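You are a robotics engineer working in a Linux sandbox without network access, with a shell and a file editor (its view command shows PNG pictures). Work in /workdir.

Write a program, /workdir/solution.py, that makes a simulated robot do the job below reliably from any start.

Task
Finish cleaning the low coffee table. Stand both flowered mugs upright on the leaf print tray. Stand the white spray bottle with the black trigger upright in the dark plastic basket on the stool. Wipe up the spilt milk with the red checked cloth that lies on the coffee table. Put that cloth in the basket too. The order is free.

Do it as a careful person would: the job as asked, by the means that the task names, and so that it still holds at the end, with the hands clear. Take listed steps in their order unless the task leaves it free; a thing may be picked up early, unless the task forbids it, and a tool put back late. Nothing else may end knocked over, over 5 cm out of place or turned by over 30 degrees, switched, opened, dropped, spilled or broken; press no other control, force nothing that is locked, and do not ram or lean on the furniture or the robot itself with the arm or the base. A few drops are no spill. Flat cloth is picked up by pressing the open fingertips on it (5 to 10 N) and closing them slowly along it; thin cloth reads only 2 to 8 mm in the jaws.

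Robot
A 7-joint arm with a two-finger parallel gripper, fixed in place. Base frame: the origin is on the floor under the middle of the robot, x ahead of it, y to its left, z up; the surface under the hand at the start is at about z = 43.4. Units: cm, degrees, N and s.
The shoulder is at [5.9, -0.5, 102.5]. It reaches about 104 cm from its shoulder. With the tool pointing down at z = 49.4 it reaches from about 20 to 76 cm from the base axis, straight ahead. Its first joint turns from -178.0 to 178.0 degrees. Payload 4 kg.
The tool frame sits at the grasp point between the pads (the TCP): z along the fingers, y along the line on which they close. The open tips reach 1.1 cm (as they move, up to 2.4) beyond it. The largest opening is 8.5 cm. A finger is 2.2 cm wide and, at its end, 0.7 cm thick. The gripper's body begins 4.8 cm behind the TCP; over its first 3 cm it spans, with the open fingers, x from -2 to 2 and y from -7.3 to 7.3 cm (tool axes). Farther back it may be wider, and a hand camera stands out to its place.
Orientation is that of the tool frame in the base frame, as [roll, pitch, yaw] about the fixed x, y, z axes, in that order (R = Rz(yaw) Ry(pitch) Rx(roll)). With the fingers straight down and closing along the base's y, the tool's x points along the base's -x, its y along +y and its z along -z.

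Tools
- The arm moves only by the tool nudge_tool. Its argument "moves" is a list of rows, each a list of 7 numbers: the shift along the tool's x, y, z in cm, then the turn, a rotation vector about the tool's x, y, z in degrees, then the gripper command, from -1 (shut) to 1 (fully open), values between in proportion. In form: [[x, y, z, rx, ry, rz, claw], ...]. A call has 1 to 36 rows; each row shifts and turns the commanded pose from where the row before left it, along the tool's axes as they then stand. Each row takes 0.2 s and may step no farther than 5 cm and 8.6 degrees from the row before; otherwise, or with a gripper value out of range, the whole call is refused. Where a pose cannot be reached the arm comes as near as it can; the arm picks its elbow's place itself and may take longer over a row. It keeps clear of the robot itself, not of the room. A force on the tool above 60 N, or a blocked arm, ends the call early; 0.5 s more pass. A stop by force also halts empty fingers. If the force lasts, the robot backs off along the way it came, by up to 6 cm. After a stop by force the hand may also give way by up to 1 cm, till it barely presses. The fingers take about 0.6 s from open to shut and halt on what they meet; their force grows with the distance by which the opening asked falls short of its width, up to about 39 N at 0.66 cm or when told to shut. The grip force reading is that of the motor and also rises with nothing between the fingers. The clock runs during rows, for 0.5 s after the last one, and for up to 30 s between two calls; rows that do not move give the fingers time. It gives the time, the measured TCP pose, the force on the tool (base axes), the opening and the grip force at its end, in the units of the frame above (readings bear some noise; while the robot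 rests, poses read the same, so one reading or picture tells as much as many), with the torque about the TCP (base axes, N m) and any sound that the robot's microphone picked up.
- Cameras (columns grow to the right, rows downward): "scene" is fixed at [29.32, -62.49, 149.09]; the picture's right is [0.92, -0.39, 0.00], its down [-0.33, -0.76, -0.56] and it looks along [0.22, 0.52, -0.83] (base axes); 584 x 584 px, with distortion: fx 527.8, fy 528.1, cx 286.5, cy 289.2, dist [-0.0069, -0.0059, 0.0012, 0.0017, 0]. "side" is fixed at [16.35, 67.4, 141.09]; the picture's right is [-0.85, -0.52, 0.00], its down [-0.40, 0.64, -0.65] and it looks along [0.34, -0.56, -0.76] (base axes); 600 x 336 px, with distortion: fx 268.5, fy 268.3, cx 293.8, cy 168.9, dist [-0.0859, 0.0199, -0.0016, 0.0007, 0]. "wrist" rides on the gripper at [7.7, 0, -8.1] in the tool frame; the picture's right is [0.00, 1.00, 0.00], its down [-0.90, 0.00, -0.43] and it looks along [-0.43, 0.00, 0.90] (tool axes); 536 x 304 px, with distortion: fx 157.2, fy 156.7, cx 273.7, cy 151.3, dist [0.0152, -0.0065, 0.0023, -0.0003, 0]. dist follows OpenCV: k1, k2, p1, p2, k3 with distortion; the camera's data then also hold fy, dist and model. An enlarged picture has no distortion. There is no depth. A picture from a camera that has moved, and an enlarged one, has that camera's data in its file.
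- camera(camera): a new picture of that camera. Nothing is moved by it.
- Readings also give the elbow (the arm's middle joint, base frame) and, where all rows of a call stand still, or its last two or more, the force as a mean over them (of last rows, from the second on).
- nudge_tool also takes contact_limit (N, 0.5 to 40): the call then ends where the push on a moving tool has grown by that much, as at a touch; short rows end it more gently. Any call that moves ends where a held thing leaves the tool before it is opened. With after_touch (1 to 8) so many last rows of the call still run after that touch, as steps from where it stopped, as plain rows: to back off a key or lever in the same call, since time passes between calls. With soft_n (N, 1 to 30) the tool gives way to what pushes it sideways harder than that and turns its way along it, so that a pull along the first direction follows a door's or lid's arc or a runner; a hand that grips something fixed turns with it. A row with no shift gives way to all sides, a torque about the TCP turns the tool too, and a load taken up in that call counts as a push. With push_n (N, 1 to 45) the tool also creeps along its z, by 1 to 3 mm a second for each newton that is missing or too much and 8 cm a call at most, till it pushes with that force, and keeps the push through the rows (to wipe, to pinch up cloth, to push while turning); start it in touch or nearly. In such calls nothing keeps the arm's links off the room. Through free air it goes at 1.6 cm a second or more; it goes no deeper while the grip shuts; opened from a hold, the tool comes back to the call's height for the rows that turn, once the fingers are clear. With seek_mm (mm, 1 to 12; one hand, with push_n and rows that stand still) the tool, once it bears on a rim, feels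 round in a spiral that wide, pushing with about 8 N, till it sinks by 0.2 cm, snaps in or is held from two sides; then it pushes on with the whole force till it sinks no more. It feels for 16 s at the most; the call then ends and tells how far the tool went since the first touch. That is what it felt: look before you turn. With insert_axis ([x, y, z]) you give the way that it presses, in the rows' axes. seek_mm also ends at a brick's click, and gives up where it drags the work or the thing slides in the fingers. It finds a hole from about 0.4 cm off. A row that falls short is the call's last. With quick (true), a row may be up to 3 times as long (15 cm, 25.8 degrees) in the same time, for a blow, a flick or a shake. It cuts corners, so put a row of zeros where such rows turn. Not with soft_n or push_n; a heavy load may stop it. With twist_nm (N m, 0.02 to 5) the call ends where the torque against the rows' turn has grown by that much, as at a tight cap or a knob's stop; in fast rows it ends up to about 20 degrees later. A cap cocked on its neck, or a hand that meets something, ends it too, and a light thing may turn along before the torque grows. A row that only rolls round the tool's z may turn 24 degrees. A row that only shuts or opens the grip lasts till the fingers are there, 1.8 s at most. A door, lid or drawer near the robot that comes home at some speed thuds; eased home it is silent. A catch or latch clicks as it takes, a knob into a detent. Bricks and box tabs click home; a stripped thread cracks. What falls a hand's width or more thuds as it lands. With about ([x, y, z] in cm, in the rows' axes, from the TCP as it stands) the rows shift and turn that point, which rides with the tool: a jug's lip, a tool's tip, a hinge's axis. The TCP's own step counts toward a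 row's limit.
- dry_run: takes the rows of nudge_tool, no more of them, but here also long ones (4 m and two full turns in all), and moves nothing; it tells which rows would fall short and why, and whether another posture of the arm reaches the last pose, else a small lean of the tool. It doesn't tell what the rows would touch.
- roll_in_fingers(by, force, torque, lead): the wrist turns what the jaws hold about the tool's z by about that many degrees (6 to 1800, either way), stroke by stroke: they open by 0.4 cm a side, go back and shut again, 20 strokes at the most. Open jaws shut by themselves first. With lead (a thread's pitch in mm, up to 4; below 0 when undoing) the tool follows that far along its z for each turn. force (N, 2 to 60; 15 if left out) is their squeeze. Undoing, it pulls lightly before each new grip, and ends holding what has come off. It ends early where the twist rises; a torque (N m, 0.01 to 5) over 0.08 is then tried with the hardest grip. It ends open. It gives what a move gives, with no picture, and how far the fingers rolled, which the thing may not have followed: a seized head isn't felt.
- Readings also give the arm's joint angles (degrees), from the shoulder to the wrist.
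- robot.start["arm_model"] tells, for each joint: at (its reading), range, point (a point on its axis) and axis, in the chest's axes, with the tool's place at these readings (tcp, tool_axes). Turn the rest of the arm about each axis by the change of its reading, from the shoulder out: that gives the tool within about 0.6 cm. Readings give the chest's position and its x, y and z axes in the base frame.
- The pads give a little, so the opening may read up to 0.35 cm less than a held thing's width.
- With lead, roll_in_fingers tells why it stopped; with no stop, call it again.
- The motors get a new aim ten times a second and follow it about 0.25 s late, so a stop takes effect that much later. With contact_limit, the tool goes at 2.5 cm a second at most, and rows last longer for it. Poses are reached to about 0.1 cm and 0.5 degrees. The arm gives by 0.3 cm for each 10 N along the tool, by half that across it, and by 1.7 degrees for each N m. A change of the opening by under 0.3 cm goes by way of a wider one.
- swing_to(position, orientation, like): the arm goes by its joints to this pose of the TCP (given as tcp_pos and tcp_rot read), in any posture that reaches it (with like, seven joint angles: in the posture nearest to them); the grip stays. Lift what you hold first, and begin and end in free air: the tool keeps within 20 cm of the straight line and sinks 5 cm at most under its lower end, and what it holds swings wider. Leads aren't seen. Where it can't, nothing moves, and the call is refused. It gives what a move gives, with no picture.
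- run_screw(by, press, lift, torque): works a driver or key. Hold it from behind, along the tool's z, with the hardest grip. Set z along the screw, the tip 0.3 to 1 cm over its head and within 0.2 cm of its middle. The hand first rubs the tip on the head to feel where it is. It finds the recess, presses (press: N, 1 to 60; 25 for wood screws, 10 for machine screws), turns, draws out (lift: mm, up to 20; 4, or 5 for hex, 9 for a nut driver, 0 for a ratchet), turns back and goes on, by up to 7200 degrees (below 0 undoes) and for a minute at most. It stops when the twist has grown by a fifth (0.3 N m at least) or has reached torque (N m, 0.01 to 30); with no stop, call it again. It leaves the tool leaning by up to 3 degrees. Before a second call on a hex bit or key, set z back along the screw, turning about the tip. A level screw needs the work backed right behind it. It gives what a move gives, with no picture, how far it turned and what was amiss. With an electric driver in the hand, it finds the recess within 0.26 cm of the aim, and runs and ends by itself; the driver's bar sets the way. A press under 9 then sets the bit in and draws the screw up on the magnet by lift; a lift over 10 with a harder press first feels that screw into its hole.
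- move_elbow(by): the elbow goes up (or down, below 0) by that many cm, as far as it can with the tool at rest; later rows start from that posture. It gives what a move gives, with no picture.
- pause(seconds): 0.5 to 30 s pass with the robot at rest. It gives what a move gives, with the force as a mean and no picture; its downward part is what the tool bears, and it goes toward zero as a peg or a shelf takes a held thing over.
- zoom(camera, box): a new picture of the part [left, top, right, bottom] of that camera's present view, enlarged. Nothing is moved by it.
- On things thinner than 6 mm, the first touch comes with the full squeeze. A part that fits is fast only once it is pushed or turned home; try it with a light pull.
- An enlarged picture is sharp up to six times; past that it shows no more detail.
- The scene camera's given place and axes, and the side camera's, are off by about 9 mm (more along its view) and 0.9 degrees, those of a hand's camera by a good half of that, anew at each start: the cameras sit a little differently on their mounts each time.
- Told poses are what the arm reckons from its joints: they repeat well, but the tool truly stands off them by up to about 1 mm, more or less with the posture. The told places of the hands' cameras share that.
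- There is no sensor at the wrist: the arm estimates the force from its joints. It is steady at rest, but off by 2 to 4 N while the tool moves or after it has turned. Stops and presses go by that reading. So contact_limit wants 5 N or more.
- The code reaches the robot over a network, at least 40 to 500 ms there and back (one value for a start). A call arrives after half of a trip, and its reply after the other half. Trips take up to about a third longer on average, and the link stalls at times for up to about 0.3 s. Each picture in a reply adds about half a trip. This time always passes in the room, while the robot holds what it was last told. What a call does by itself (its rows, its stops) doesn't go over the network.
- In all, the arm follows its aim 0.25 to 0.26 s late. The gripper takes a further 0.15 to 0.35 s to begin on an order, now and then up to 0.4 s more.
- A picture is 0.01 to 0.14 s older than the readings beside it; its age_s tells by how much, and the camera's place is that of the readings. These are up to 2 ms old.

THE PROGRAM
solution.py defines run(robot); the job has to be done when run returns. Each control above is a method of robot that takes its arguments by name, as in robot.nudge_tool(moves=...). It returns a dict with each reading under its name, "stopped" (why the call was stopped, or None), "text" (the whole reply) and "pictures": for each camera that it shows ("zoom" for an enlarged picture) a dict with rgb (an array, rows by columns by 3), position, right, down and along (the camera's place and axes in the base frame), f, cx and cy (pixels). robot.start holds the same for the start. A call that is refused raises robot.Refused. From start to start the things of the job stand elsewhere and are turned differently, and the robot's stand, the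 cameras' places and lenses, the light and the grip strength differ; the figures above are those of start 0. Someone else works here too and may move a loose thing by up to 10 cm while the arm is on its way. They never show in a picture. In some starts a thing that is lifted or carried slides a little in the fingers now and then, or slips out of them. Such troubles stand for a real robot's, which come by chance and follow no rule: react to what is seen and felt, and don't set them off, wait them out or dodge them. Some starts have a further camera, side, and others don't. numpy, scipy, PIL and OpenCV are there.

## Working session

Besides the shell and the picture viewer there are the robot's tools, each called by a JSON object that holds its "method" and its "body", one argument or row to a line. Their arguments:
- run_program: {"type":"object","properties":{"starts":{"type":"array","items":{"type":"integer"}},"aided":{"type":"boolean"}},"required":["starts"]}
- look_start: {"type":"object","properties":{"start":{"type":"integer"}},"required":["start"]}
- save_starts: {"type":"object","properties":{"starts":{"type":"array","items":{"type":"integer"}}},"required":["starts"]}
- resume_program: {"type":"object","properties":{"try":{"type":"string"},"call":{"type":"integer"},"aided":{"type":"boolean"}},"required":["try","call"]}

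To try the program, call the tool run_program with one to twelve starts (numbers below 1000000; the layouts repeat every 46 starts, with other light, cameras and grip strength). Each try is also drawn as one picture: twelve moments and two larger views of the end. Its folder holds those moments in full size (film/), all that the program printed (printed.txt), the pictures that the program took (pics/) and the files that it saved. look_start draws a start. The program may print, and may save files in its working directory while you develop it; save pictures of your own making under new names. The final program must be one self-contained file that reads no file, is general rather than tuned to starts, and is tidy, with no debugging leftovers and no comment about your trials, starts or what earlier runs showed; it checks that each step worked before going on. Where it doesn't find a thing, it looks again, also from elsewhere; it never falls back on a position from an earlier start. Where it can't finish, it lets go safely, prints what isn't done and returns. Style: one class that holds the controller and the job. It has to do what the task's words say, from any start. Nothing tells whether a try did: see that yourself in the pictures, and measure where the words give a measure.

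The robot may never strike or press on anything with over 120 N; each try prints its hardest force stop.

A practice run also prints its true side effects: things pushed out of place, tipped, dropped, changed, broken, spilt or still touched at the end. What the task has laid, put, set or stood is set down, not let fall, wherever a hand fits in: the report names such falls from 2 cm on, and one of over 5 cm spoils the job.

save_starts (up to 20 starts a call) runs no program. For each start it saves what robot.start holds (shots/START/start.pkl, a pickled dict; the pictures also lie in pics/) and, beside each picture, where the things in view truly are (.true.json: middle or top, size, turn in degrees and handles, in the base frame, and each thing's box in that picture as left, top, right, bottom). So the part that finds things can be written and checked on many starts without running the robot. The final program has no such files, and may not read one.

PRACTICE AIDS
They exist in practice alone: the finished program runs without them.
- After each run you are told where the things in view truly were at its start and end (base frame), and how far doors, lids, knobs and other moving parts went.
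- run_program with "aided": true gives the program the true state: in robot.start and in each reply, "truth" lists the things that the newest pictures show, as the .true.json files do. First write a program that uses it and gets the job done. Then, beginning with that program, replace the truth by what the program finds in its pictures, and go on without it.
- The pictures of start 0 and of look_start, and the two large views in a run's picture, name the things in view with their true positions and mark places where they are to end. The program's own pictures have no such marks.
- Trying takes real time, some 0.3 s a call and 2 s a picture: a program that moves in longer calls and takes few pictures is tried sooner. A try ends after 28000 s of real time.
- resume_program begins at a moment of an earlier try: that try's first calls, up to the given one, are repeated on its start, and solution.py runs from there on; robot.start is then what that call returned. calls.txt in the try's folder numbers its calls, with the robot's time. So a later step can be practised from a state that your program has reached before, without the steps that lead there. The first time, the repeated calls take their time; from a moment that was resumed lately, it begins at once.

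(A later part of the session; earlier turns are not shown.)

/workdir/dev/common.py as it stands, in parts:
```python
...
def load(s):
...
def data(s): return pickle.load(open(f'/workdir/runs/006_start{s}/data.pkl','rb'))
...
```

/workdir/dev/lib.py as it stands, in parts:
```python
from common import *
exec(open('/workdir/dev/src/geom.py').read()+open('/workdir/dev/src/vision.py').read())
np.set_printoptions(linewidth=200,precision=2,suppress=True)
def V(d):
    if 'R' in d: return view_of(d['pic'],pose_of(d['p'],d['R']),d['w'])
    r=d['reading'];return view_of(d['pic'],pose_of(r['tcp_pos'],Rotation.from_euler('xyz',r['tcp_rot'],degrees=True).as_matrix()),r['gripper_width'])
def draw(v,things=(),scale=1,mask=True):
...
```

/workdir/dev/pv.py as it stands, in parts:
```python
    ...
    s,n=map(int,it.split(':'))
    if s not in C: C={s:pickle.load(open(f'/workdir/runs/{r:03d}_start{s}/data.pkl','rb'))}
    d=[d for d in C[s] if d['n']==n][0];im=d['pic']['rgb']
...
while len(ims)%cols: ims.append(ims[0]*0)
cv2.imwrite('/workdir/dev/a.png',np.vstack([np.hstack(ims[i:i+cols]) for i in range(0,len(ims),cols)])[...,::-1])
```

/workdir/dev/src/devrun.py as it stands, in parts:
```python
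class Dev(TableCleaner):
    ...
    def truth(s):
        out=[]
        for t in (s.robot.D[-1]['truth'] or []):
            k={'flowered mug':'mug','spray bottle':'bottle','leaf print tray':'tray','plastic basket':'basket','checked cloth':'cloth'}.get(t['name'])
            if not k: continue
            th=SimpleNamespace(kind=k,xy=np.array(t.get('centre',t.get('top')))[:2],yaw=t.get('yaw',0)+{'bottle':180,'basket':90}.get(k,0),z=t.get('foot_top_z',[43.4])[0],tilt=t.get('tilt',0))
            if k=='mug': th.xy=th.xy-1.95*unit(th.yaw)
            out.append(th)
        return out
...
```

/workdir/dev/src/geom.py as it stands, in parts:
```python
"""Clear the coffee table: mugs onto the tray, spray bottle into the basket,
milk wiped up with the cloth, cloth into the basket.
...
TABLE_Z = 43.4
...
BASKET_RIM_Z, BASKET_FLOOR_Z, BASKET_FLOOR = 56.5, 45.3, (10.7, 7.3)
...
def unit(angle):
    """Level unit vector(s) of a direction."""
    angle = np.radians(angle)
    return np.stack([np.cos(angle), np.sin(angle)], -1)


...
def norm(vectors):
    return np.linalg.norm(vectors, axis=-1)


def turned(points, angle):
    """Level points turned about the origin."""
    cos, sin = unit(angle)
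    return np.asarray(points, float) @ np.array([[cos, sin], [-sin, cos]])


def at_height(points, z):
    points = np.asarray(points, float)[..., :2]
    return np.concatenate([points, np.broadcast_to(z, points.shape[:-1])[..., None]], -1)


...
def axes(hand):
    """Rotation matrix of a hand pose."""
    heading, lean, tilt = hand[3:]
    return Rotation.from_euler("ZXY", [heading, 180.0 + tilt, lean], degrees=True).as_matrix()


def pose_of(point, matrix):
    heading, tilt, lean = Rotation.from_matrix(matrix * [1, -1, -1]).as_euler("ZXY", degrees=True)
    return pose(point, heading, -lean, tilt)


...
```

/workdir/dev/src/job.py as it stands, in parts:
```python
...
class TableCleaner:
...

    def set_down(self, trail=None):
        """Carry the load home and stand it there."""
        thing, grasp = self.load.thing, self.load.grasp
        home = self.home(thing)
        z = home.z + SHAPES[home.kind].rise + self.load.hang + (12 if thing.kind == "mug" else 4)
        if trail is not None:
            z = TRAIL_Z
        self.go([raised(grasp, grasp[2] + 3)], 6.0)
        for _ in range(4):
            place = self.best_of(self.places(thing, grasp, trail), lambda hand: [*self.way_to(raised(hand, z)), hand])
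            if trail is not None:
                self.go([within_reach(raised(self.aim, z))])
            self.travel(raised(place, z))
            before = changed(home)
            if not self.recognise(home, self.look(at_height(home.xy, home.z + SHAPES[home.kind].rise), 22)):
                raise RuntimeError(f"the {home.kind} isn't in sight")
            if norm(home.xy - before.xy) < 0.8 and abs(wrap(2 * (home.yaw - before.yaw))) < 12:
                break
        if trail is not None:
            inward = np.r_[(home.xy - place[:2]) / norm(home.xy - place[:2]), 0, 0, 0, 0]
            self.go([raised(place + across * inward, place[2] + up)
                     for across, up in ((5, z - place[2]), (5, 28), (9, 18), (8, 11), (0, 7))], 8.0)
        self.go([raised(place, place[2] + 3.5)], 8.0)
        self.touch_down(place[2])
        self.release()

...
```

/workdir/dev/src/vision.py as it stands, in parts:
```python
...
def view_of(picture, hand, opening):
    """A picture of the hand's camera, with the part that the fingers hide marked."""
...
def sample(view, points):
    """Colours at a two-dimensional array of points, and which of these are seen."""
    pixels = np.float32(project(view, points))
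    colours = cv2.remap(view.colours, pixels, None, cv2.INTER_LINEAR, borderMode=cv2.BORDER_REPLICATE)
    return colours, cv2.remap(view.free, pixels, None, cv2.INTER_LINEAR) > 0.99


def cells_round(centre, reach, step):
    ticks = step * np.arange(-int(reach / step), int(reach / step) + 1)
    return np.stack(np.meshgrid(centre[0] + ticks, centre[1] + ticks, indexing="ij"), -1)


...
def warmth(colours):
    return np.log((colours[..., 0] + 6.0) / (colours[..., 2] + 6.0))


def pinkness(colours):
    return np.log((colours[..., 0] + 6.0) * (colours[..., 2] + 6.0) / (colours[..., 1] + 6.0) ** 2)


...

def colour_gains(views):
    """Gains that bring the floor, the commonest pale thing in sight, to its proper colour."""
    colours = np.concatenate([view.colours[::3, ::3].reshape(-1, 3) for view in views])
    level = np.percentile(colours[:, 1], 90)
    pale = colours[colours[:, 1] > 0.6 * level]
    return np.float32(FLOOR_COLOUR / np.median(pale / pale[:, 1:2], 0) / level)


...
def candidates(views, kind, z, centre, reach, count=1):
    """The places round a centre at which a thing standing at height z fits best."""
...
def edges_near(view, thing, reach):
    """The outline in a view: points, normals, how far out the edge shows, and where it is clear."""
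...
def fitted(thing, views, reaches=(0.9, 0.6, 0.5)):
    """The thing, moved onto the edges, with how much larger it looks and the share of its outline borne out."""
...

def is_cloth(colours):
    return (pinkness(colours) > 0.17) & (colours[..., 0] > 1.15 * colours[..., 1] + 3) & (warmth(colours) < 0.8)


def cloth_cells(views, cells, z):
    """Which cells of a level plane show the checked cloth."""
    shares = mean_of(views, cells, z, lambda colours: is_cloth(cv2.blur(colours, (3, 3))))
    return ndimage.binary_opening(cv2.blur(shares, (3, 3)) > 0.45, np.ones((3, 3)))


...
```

```bash
cd /workdir; cat dev/lib.py; cat > dev/rl.py <<'E'
# run-data helpers (Spy format)
import pickle,glob,re,sys
exec(open('/workdir/dev/src/geom.py').read()+open('/workdir/dev/src/vision.py').read())
def starts(r): return sorted(int(p.split('start')[-1]) for p in glob.glob(f'/workdir/runs/{r:03d}_start*'))
def D(r,s):
    d=pickle.load(open(f'/workdir/runs/{r:03d}_start{s}/data.pkl','rb'))
    g=[x for x in d if 'gains' in x]
    for x in d:
        if g: x.setdefault('gains',g[-1]['gains']);x.setdefault('shift',g[-1]['shift'])
    return d
def hand(d): return pose_of(d['reading']['tcp_pos'],Rotation.from_euler('xyz',d['reading']['tcp_rot'],degrees=True).as_matrix())
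def V(d):
    v=view_of(d['pic'],hand(d),d['reading']['gripper_width']);v.colours*=d['gains'];v.eye+=v.axes@d['shift'];return v
def T(d):
    out=[]
    for t in (d['truth'] or []):
        k={'flowered mug':'mug','spray bottle':'bottle','leaf print tray':'tray','plastic basket':'basket','checked cloth':'cloth'}.get(t['name'])
        if not k: continue
        th=SimpleNamespace(kind=k,xy=np.array(t.get('centre',t.get('top')))[:2],yaw=t.get('yaw',0)+{'bottle':180,'basket':90}.get(k,0),z=t.get('foot_top_z',[43.4])[0],tilt=t.get('tilt',0))
        if k=='mug': th.xy=th.xy-1.95*unit(th.yaw)
        if k=='basket': th.z=BASKET_FLOOR_Z
        if k=='tray': th.z=TABLE_Z
        out.append(th)
    return out
def sheet(ims,cols,w=400,path='/workdir/dev/a.png'):
    out=[]
    for im in ims:
        im=np.atleast_3d(im);im=np.uint8(np.clip(im*(255 if im.dtype==bool else 1),0,255));im=np.repeat(im,3//im.shape[2],2)
        k=w/im.shape[1];out.append(cv2.resize(im,(w,int(im.shape[0]*k)),interpolation=cv2.INTER_AREA))
    h=max(i.shape[0] for i in out);out=[np.pad(i,((0,h-i.shape[0]+2),(0,2),(0,0)),constant_values=60) for i in out]
    while len(out)%cols: out.append(out[0]*0)
    cv2.imwrite(path,np.vstack([np.hstack(out[i:i+cols]) for i in range(0,len(out),cols)])[...,::-1])
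E
cat > dev/w1.py <<'E'
exec(open('/workdir/dev/rl.py').read())
# basket edge offsets against the truth, by side
for s in starts(18):
    for d in D(18,s):
        if 'thing' in d and d['thing'].kind=='basket' and 'set_down' not in d['tag']:
            v=V(d);t=[t for t in T(d) if t.kind=='basket'][0]
            p,n,o,c=edges_near(v,t,1.5);a=turned(n,-t.yaw)
            print(s,d['n'],'eye',turned(v.eye[:2]-t.xy,-t.yaw).round(1),[np.round(np.median(o[c&(a@unit(q)>0.98)]),2).item() for q in range(0,360,45)])
        if 'thing' in d and d['thing'].kind=='bottle':
            v=V(d);t=[t for t in T(d) if t.kind=='bottle'][0]
            if norm(t.xy-d['prior'])<10 and d['n']<70:
                c=candidates([v],'bottle',t.z,d['prior'],14,8)
                print('   bottle',s,d['n'],(v.eye[:2]-t.xy).round(1),[(round(float(x.score),2),round(float(norm(x.xy-t.xy)),1)) for x in c if x.score>0.1], 'fit', [(round(float(f.support),2),round(float(f.growth),2)) for f in [fitted(x,[v],(2,1.2,.7,.5)) for x in c[:2]+[t]]])
E
python3 dev/w1.py
```

```text
from common import *
exec(open('/workdir/dev/src/geom.py').read()+open('/workdir/dev/src/vision.py').read())
np.set_printoptions(linewidth=200,precision=2,suppress=True)
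def V(d):
    if 'R' in d: return view_of(d['pic'],pose_of(d['p'],d['R']),d['w'])
    r=d['reading'];return view_of(d['pic'],pose_of(r['tcp_pos'],Rotation.from_euler('xyz',r['tcp_rot'],degrees=True).as_matrix()),r['gripper_width'])
def draw(v,things=(),scale=1,mask=True):
    im=gam(v.colours).copy()
    if mask: im[v.free<.5]=im[v.free<.5]*.75+np.array([0,0,60])
    if scale!=1: im=cv2.resize(im,None,fx=scale,fy=scale,interpolation=cv2.INTER_AREA if scale<1 else cv2.INTER_CUBIC)
    for t in things:
        P=outline(t,v.eye)[0] if hasattr(t,'kind') else t
        for q in (project(v,P)+.5)*scale-.5:
            if abs(q).max()<3000: cv2.circle(im,(int(round(q[0])),int(round(q[1]))),0 if scale<=1 else 1,(0,255,0),-1)
    return im
def table_truth(T):
    c=T['cloth'];return NS(kind='table',xy=c.xy-1.5*c.u-45.5*c.v,yaw=bearing(c.v),z=43.4)
def fix(v,g,e=np.zeros(3)): return changed(v,colours=v.colours*g,eye=v.eye+v.axes@e)
   bottle 1 34 [-0.5  1.3] [(0.35, 4.1), (0.18, 2.9), (0.17, 15.0), (0.12, 4.4)] fit [(0.29, 0.04), (0.3, -0.07), (0.77, -0.02)]
1 43 eye [-0.2 -0.4] [0.15, 0.15, -0.65, 0.25, 0.05, 0.1, 1.13, 0.25]
   bottle 1 60 [0.6 0.3] [(0.33, 0.3), (0.2, 5.6), (0.13, 13.6)] fit [(0.78, -0.02), (0.2, -0.01), (0.77, -0.02)]
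   bottle 1 66 [0.3 0.6] [(0.34, 0.2), (0.18, 5.7), (0.16, 14.0)] fit [(0.78, -0.02), (0.22, -0.09), (0.78, -0.02)]
   bottle 4 34 [0.7 1.1] [(0.36, 0.7), (0.12, 5.3)] fit [(0.76, 0.01), (0.1, -0.03), (0.78, 0.01)]
4 37 eye [-0.6 -0.2] [-0.05, 0.05, -0.7, 0.0, -0.9, -0.95, -0.05, 0.05]
   bottle 4 43 [ 0.4 -0.2] [(0.3, 0.6)] fit [(0.77, 0.0), (0.15, 0.01), (0.79, 0.0)]
   bottle 4 62 [ 0.5 -0.2] [(0.3, 0.5)] fit [(0.8, 0.01), (0.16, 0.03), (0.78, 0.01)]
4 263 eye [ 0.1 -0.1] [-0.05, 0.0, -0.7, -0.35, -0.9, -0.68, -0.07, 0.0]
   bottle 5 34 [-0.3 -0.2] [(0.29, 0.5), (0.13, 12.6)] fit [(0.78, -0.0), (0.09, -0.02), (0.77, 0.0)]
5 37 eye [0.3 0.4] [0.0, 0.05, -0.05, -0.1, -0.15, 0.85, -0.8, 0.15]
5 298 eye [-0.3  3.2] [0.0, 0.08, 0.1, -0.05, -0.15, 0.08, -0.82, 0.1]
   bottle 9 34 [0.4 0.3] [(0.37, 0.2)] fit [(0.78, 0.0), (0.2, 0.04), (0.78, 0.0)]
9 37 eye [-0.3  0.3] [0.0, 0.03, -0.85, -0.65, -0.07, 0.18, 1.0, 0.15]
   bottle 9 43 [0.3 0.1] [(0.38, 0.2)] fit [(0.79, 0.0), (0.09, -0.01), (0.79, 0.0)]
   bottle 9 58 [-2.4 -2.2] [(0.39, 0.7)] fit [(0.79, 0.01), (0.15, 0.05), (0.78, 0.01)]
9 342 eye [0.1 0.2] [0.05, 0.1, -0.75, -0.72, -0.12, 0.08, 0.9, 0.1]
   bottle 12 34 [-0.5  0.5] [(0.37, 0.2)] fit [(0.79, -0.01), (0.09, 0.0), (0.8, -0.01)]
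12 37 eye [0.5 0.2] [-0.7, -0.62, 0.7, 0.1, 0.0, 0.1, 0.05, -1.05]
   bottle 12 43 [-0.   0.6] [(0.38, 0.3)] fit [(0.84, -0.01), (0.07, -0.02), (0.85, -0.01)]
   bottle 12 55 [-1.2  0.5] [(0.38, 0.1)] fit [(0.82, -0.01), (0.11, -0.01), (0.82, -0.01)]
   bottle 12 67 [-0.6  0.4] [(0.35, 0.2)] fit [(0.78, -0.01), (0.07, -0.05), (0.8, -0.01)]
12 244 eye [ 0.3 -0.1] [-0.75, -0.65, 0.65, 0.1, 0.05, 0.15, 0.1, -0.5]
   bottle 22 34 [ 0.2 -0.3] [(0.27, 0.2)] fit [(0.72, -0.03), (0.34, -0.06), (0.77, -0.03)]
22 37 eye [-0.8  0.4] [0.1, -1.05, -0.65, 0.15, 0.05, 0.2, 0.1, 0.25]
22 399 eye [ 1.9 -1.4] [0.1, 0.18, -0.7, 0.1, 0.05, 0.2, 0.15, 0.25]
```

```bash
cd /workdir; cat runs/018*/log.txt | grep 'SEE mug True' | awk '{for(i=1;i<=NF;i++){if($i=="score")s=$(i+1);if($i=="sup")p=$(i+1);if($i=="g")g=$(i+1);if($i=="moved")m=$(i+1)}; print s,p,g,m,$(NF-1),$NF}' | sort -n | head -24 | tr '\n' ';'; echo; cat runs/018*/log.txt | grep 'SEE bottle True' | awk '{for(i=1;i<=NF;i++){if($i=="score")s=$(i+1);if($i=="sup")p=$(i+1);if($i=="g")g=$(i+1);if($i=="moved")m=$(i+1)}; print p,s,g,m,$(NF-1),$NF}' | sort -n | head -8 | tr '\n' ';'
cat > dev/w2.py <<'E'
exec(open('/workdir/dev/rl.py').read())
ims=[]
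for s,ns in {1:[418,385],5:[210],4:[263],12:[244]}.items():
    for d in D(18,s):
        if d['n'] in ns:
            v=V(d);c=cv2.blur(v.colours,(3,3))
            ims+=[255*(v.colours/255)**.7,np.clip(warmth(c),0,1.5)*170,np.clip(pinkness(c)+.3,0,.8)*300]
sheet(ims,3,420)
E
python3 dev/w2.py
```

```text
0.41 0.46 0.05 10.4 37.44 -75;0.41 0.55 0.05 7.9 47.89 107;0.42 0.47 0.04 12.2 35.83 -25;0.43 0.47 -0.04 10.1 44.67 151;0.44 0.48 -0.03 13.8 42.32 -29;0.45 0.50 0.05 8.6 37.15 141;0.45 0.54 -0.03 10.3 43.67 151;0.57 0.93 0.01 0.7 0.16 -1;0.60 0.91 0.02 0.0 0.22 0;0.62 1.00 0.02 0.0 0.15 -1;0.64 0.90 0.02 0.3 0.23 0;0.70 0.94 0.02 0.2 0.20 0;0.72 0.93 -0.00 0.0 0.14 3;0.73 0.85 0.02 1.1 0.16 1;0.73 0.94 0.02 0.3 0.21 1;0.74 0.91 -0.00 0.2 0.14 1;0.74 0.91 0.02 0.1 0.21 1;0.77 0.85 0.01 0.1 0.17 1;0.77 0.89 0.01 0.1 0.06 0;0.77 0.89 0.01 0.8 0.19 -1;0.79 1.00 0.00 0.3 0.11 1;0.81 0.89 0.01 0.6 0.03 1;0.81 0.91 0.01 0.3 0.08 0;0.81 0.93 0.00 1.9 0.09 1;
0.72 0.27 -0.03 0.1 0.01 0;0.76 0.36 0.01 1.4 0.12 -1;0.77 0.30 -0.00 0.2 0.13 -2;0.77 0.30 0.00 0.0 0.11 -1;0.78 0.29 -0.00 0.4 0.07 -1;0.78 0.33 -0.02 0.5 0.09 0;0.78 0.33 -0.02 0.9 0.05 -1;0.78 0.34 -0.02 0.0 0.06 0;
```

View /workdir/dev/a.png

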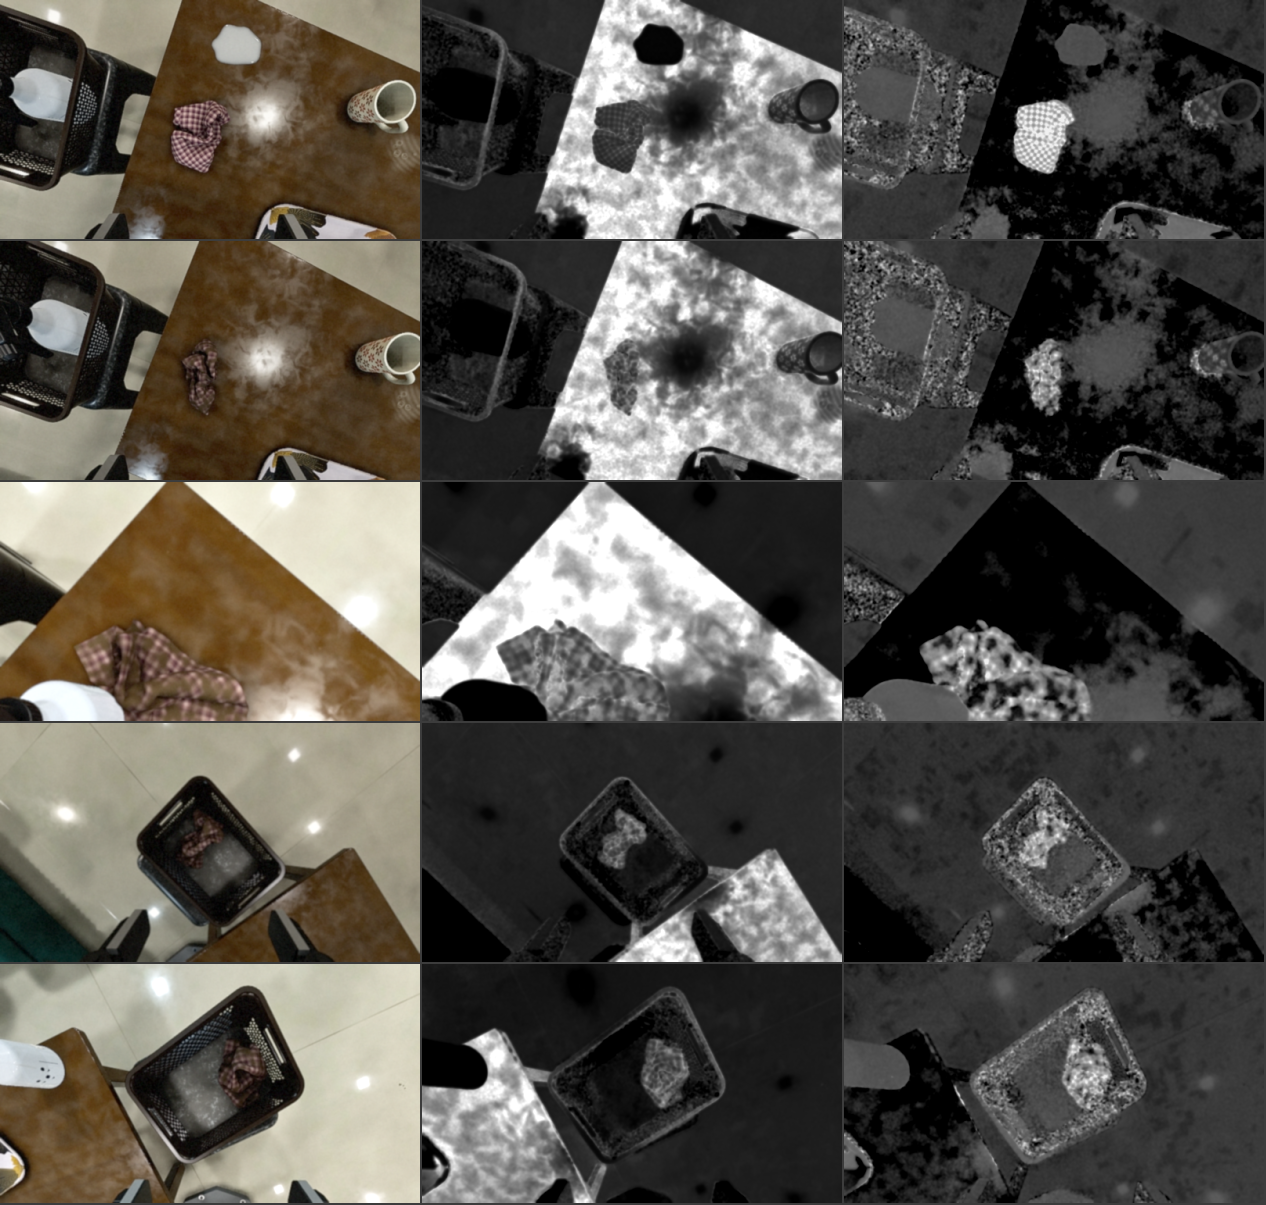

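```bash
cd /workdir; python3 - <<'E'
import re
p='dev/src/vision.py';s=open(p).read()
s=s.replace('''def pinkness(colours):
    return np.log((colours[..., 0] + 6.0) * (colours[..., 2] + 6.0) / (colours[..., 1] + 6.0) ** 2)
''','''def redness(colours):
    """High for the cloth, wet or dry, and low for wood, whether or not it shines."""
    return np.log(colours + 8.0) @ np.float32([1.0, -1.55, 0.55])
''')
s=s.replace('''def is_cloth(colours):
    return (pinkness(colours) > 0.17) & (colours[..., 0] > 1.15 * colours[..., 1] + 3) & (warmth(colours) < 0.8)


''','')
s=s.replace('''def colour_gains(views):''','''def is_cloth(colours):
    return (redness(colours) > 0.17) & (colours[..., 0] > 1.2 * colours[..., 1] + 3) & (warmth(colours) < 1.0)


def colour_gains(views):''')
open(p,'w').write(s)
E
cat > dev/w2.py <<'E'
exec(open('/workdir/dev/rl.py').read())
ims=[]
for s,ns in {1:[418,385,362],5:[210,183],4:[263,230],12:[244,213],9:[342,325],22:[223]}.items():
    for d in D(18,s):
        if d['n'] in ns:
            v=V(d);t=[t for t in T(d) if t.kind=='cloth'][0];cells=cells_round(t.xy,30,.4)
            m=cloth_cells([v],cells,44);c,seen=sample(v,at_height(cells,44));c=255*(c/255)**.7*seen[...,None]
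            c=cv2.resize(c,None,fx=2,fy=2);m=cv2.resize(np.uint8(m),None,fx=2,fy=2,interpolation=0)>0;c[m^ndimage.binary_erosion(m)]=(0,255,0);ims.append(c)
sheet(ims,4,300)
E
python3 dev/w2.py
```

```text
(no output)
```

View /workdir/dev/a.png

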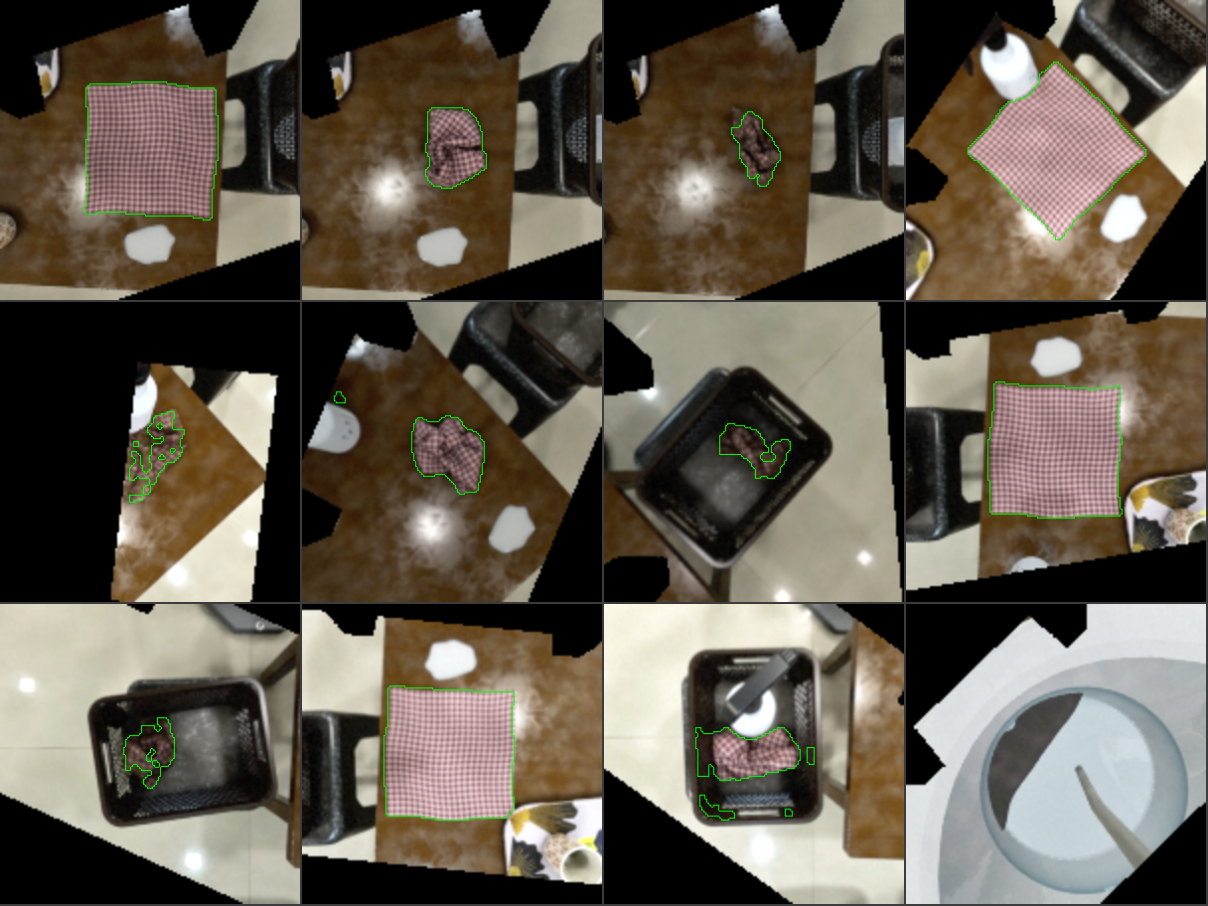

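```bash
cd /workdir; for s in 1 4 12 22 5 9; do echo == $s; grep -A1 'pick_up/best_of\|set_down/best_of' runs/018_start$s/log.txt | grep '# best\|fall short' | sed 's/.*would fall short/FS/' | cut -c1-110 | awk '!a[$0]++' | head -9; done; cat dev/t1.py
```

```text
== 1
   # best 0.7 of 0.7 [26.2 19.9 63.8 90.   0.   0. ]
   # best 0.0 of 0.0 [42.5 50.8 65.7 54.3  0.   0. ]
   # best 0.0 of 0.0 [51.2 44.4 65.7 44.5  0.   0. ]
   # best 0.0 of 0.0 [42.9 51.  65.7 54.1  0.   0. ]
   # best 2.3 of 2.3 [76.7  3.8 49.1 24.  15.   0. ]
   # best 1.1 of 1.1 [ 34.2 -27.1  49.4   6.2  15.    0. ]
   # best 57.1 of 57.1 [ 68.3 -15.9  49.1  60.   45.    0. ]
   # best 52.4 of 52.4 [ 33.8 -14.4  49.4  22.5  45.    0. ]
   # best 57.1 of 57.1 [ 68.5 -15.8  49.1  60.   45.    0. ]
== 4
   # best 7.3 of 7.3 [ 20.4  26.3  63.8 134.   50.    0. ]
   # best 0.0 of 0.0 [ 4.  69.5 65.7 91.7 50.   0. ]
FS: row 25, 26, 27, 28, 29, 30 (row 25: the arm would meet the robot's body; short by 0.5 cm and 7.0 degrees; 
FS: row 8 (row 8: the arm would meet the robot's body; short by 0.9 cm and 1.0 degrees; another posture of the
FS: row 24, 25, 26, 27, 28, 29, 30, 31 (row 24: the arm would meet the robot's body; short by 0.3 cm and 4.0 d
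   # best 9.7 of 8.3 [ 20.1  26.3  63.8 133.   70.    0. ]
FS: row 26, 27, 28, 29, 30, 31 (row 26: the arm would meet the robot's body; short by 0.6 cm and 7.0 degrees; 
FS: row 9 (row 9: the arm would meet the robot's body; short by 1.3 cm and 1.0 degrees; another posture of the
FS: row 25, 26, 27, 28, 29, 30, 31 (row 25: the arm would meet the robot's body; short by 0.6 cm and 7.0 degre
== 12
   # best 10.6 of 10.6 [ 85.8   5.   63.8 -91.    0.   16. ]
   # best 11.6 of 11.6 [ 86.7   4.9  63.8 -91.    0.   18. ]
   # best 11.8 of 11.8 [ 87.1   5.   63.8 -91.    0.   18. ]
   # best 2.4 of 2.4 [41.3 31.6 49.1 39.  25.   0. ]
   # best 0.3 of 0.3 [76.6 35.4 49.4 16.6 25.   0. ]
   # best 4.8 of 4.8 [53.5 64.6 49.1 84.  45.   0. ]
   # best 0.5 of 0.5 [74.7 47.9 49.4 14.9 45.   0. ]
   # best 4.7 of 4.7 [53.4 64.8 49.1 82.  40.   0. ]
   # best 0.9 of 0.9 [74.7 47.9 49.4 24.9 40.   0. ]
== 22
   # best 2.6 of 2.6 [10.6 74.8 49.1 45.  25.   0. ]
   # best 0.0 of 0.0 [49.6 64.7 49.4 56.  25.   0. ]
   # best 4.6 of 4.6 [29.8 52.6 49.1 47.  35.   0. ]
   # best 1.6 of 1.6 [43.  75.4 49.4 63.8 35.   0. ]
   # best 4.6 of 4.6 [28.5 51.3 49.1 41.  35.   0. ]
   # best 4.6 of 4.6 [28.6 51.3 49.1 41.  35.   0. ]
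   # best 4.6 of 4.6 [28.8 51.4 49.1 39.  35.   0. ]
   # best 2.1 of 2.1 [42.2 23.  63.8  4.  20.   0. ]
   # best 0.3 of 0.3 [76.4 17.2 65.7  3.7 20.   0. ]
== 5
   # best 3.3 of 3.3 [ 78.4  26.1  49.1 358.   25.    0. ]
   # best 0.0 of 0.0 [47.9 -7.  49.4 -9.4 25.   0. ]
   # best 1.0 of 1.0 [49.5 30.1 49.1 99.   0.   0. ]
   # best 0.0 of 0.0 [54.6  3.6 49.4  4.2  0.   0. ]
   # best 1.0 of 1.0 [ 51.8  27.7  49.1 -18.    0.    0. ]
   # best 0.0 of 0.0 [54.6  3.6 49.4 -5.8  0.   0. ]
   # best 1.5 of 1.5 [ 40.1  37.6  49.1 106.    0.    0. ]
   # best 2.7 of 2.7 [ 32.2  42.3  63.8 132.    0.    0. ]
   # best 1.6 of 1.6 [  2.1  61.1  65.7 153.7   0.    0. ]
== 9
   # best 6.3 of 6.3 [ 81.4 -10.   63.8 -91.    0.    8. ]
   # best 0.0 of 0.0 [ 57.1 -41.2  65.7 -38.9   0.    0. ]
   # best 8.2 of 8.2 [ 83.1 -10.   63.8 -94.    0.   12. ]
   # best 0.0 of 0.0 [ 65.3 -33.8  65.7 -29.7   0.    0. ]
   # best 0.0 of 0.0 [ 57.2 -40.4  65.7 -38.2   0.    0. ]
   # best 1.3 of 1.3 [47.5 13.7 49.1  6.  15.   0. ]
   # best 0.0 of 0.0 [76.9 16.7 49.4  3.3 15.   0. ]
   # best 2.2 of 2.2 [55.  36.6 49.1 83.  20.   0. ]
   # best 0.0 of 0.0 [75.9 29.5 49.4 32.8 20.   0. ]
from lib import *
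exec(open('src/job.py').read())
import time
for s in range(36):
    T=truth0(s);J=TableCleaner.__new__(TableCleaner);J.mugs=T['mug'];J.bottle=T['bottle'];J.tray=T['tray'];J.basket=T['basket'];J.basket.z=45.3;J.tray.z=43.4;J.load=None
    o='%2d'%s;t0=time.time()
    tied=norm(J.bottle.xy-T['cloth'].xy)<18
    if tied: J.bottle.xy=J.bottle.xy+14*T['cloth'].u
    for th in ([*J.mugs,J.bottle] if tied else [J.bottle,*J.mugs]):
        tr=90 if tied and th.kind=='bottle' else None
        G=J.grasps(th,tr)
        if not G: o+=' NONE';continue
        c,h=min(G,key=lambda x:x[0])
        if c==np.inf: o+=' INF';continue
        c2,p=min(J.places(th,h,tr),key=lambda x:x[0])
        o+=' | %s r%2.0f c%4.1f tw%4.0f l%2.0f t%3.0f -> r%2.0f c%4.1f tw%4.0f'%(th.kind[:3],polar(h)[0],c-c2,twist(h),h[4],h[5],polar(p)[0],c2,twist(p))
        th.xy=p[:2];th.yaw+=p[3]-h[3]
    print(o,'%.1f'%(time.time()-t0))
```

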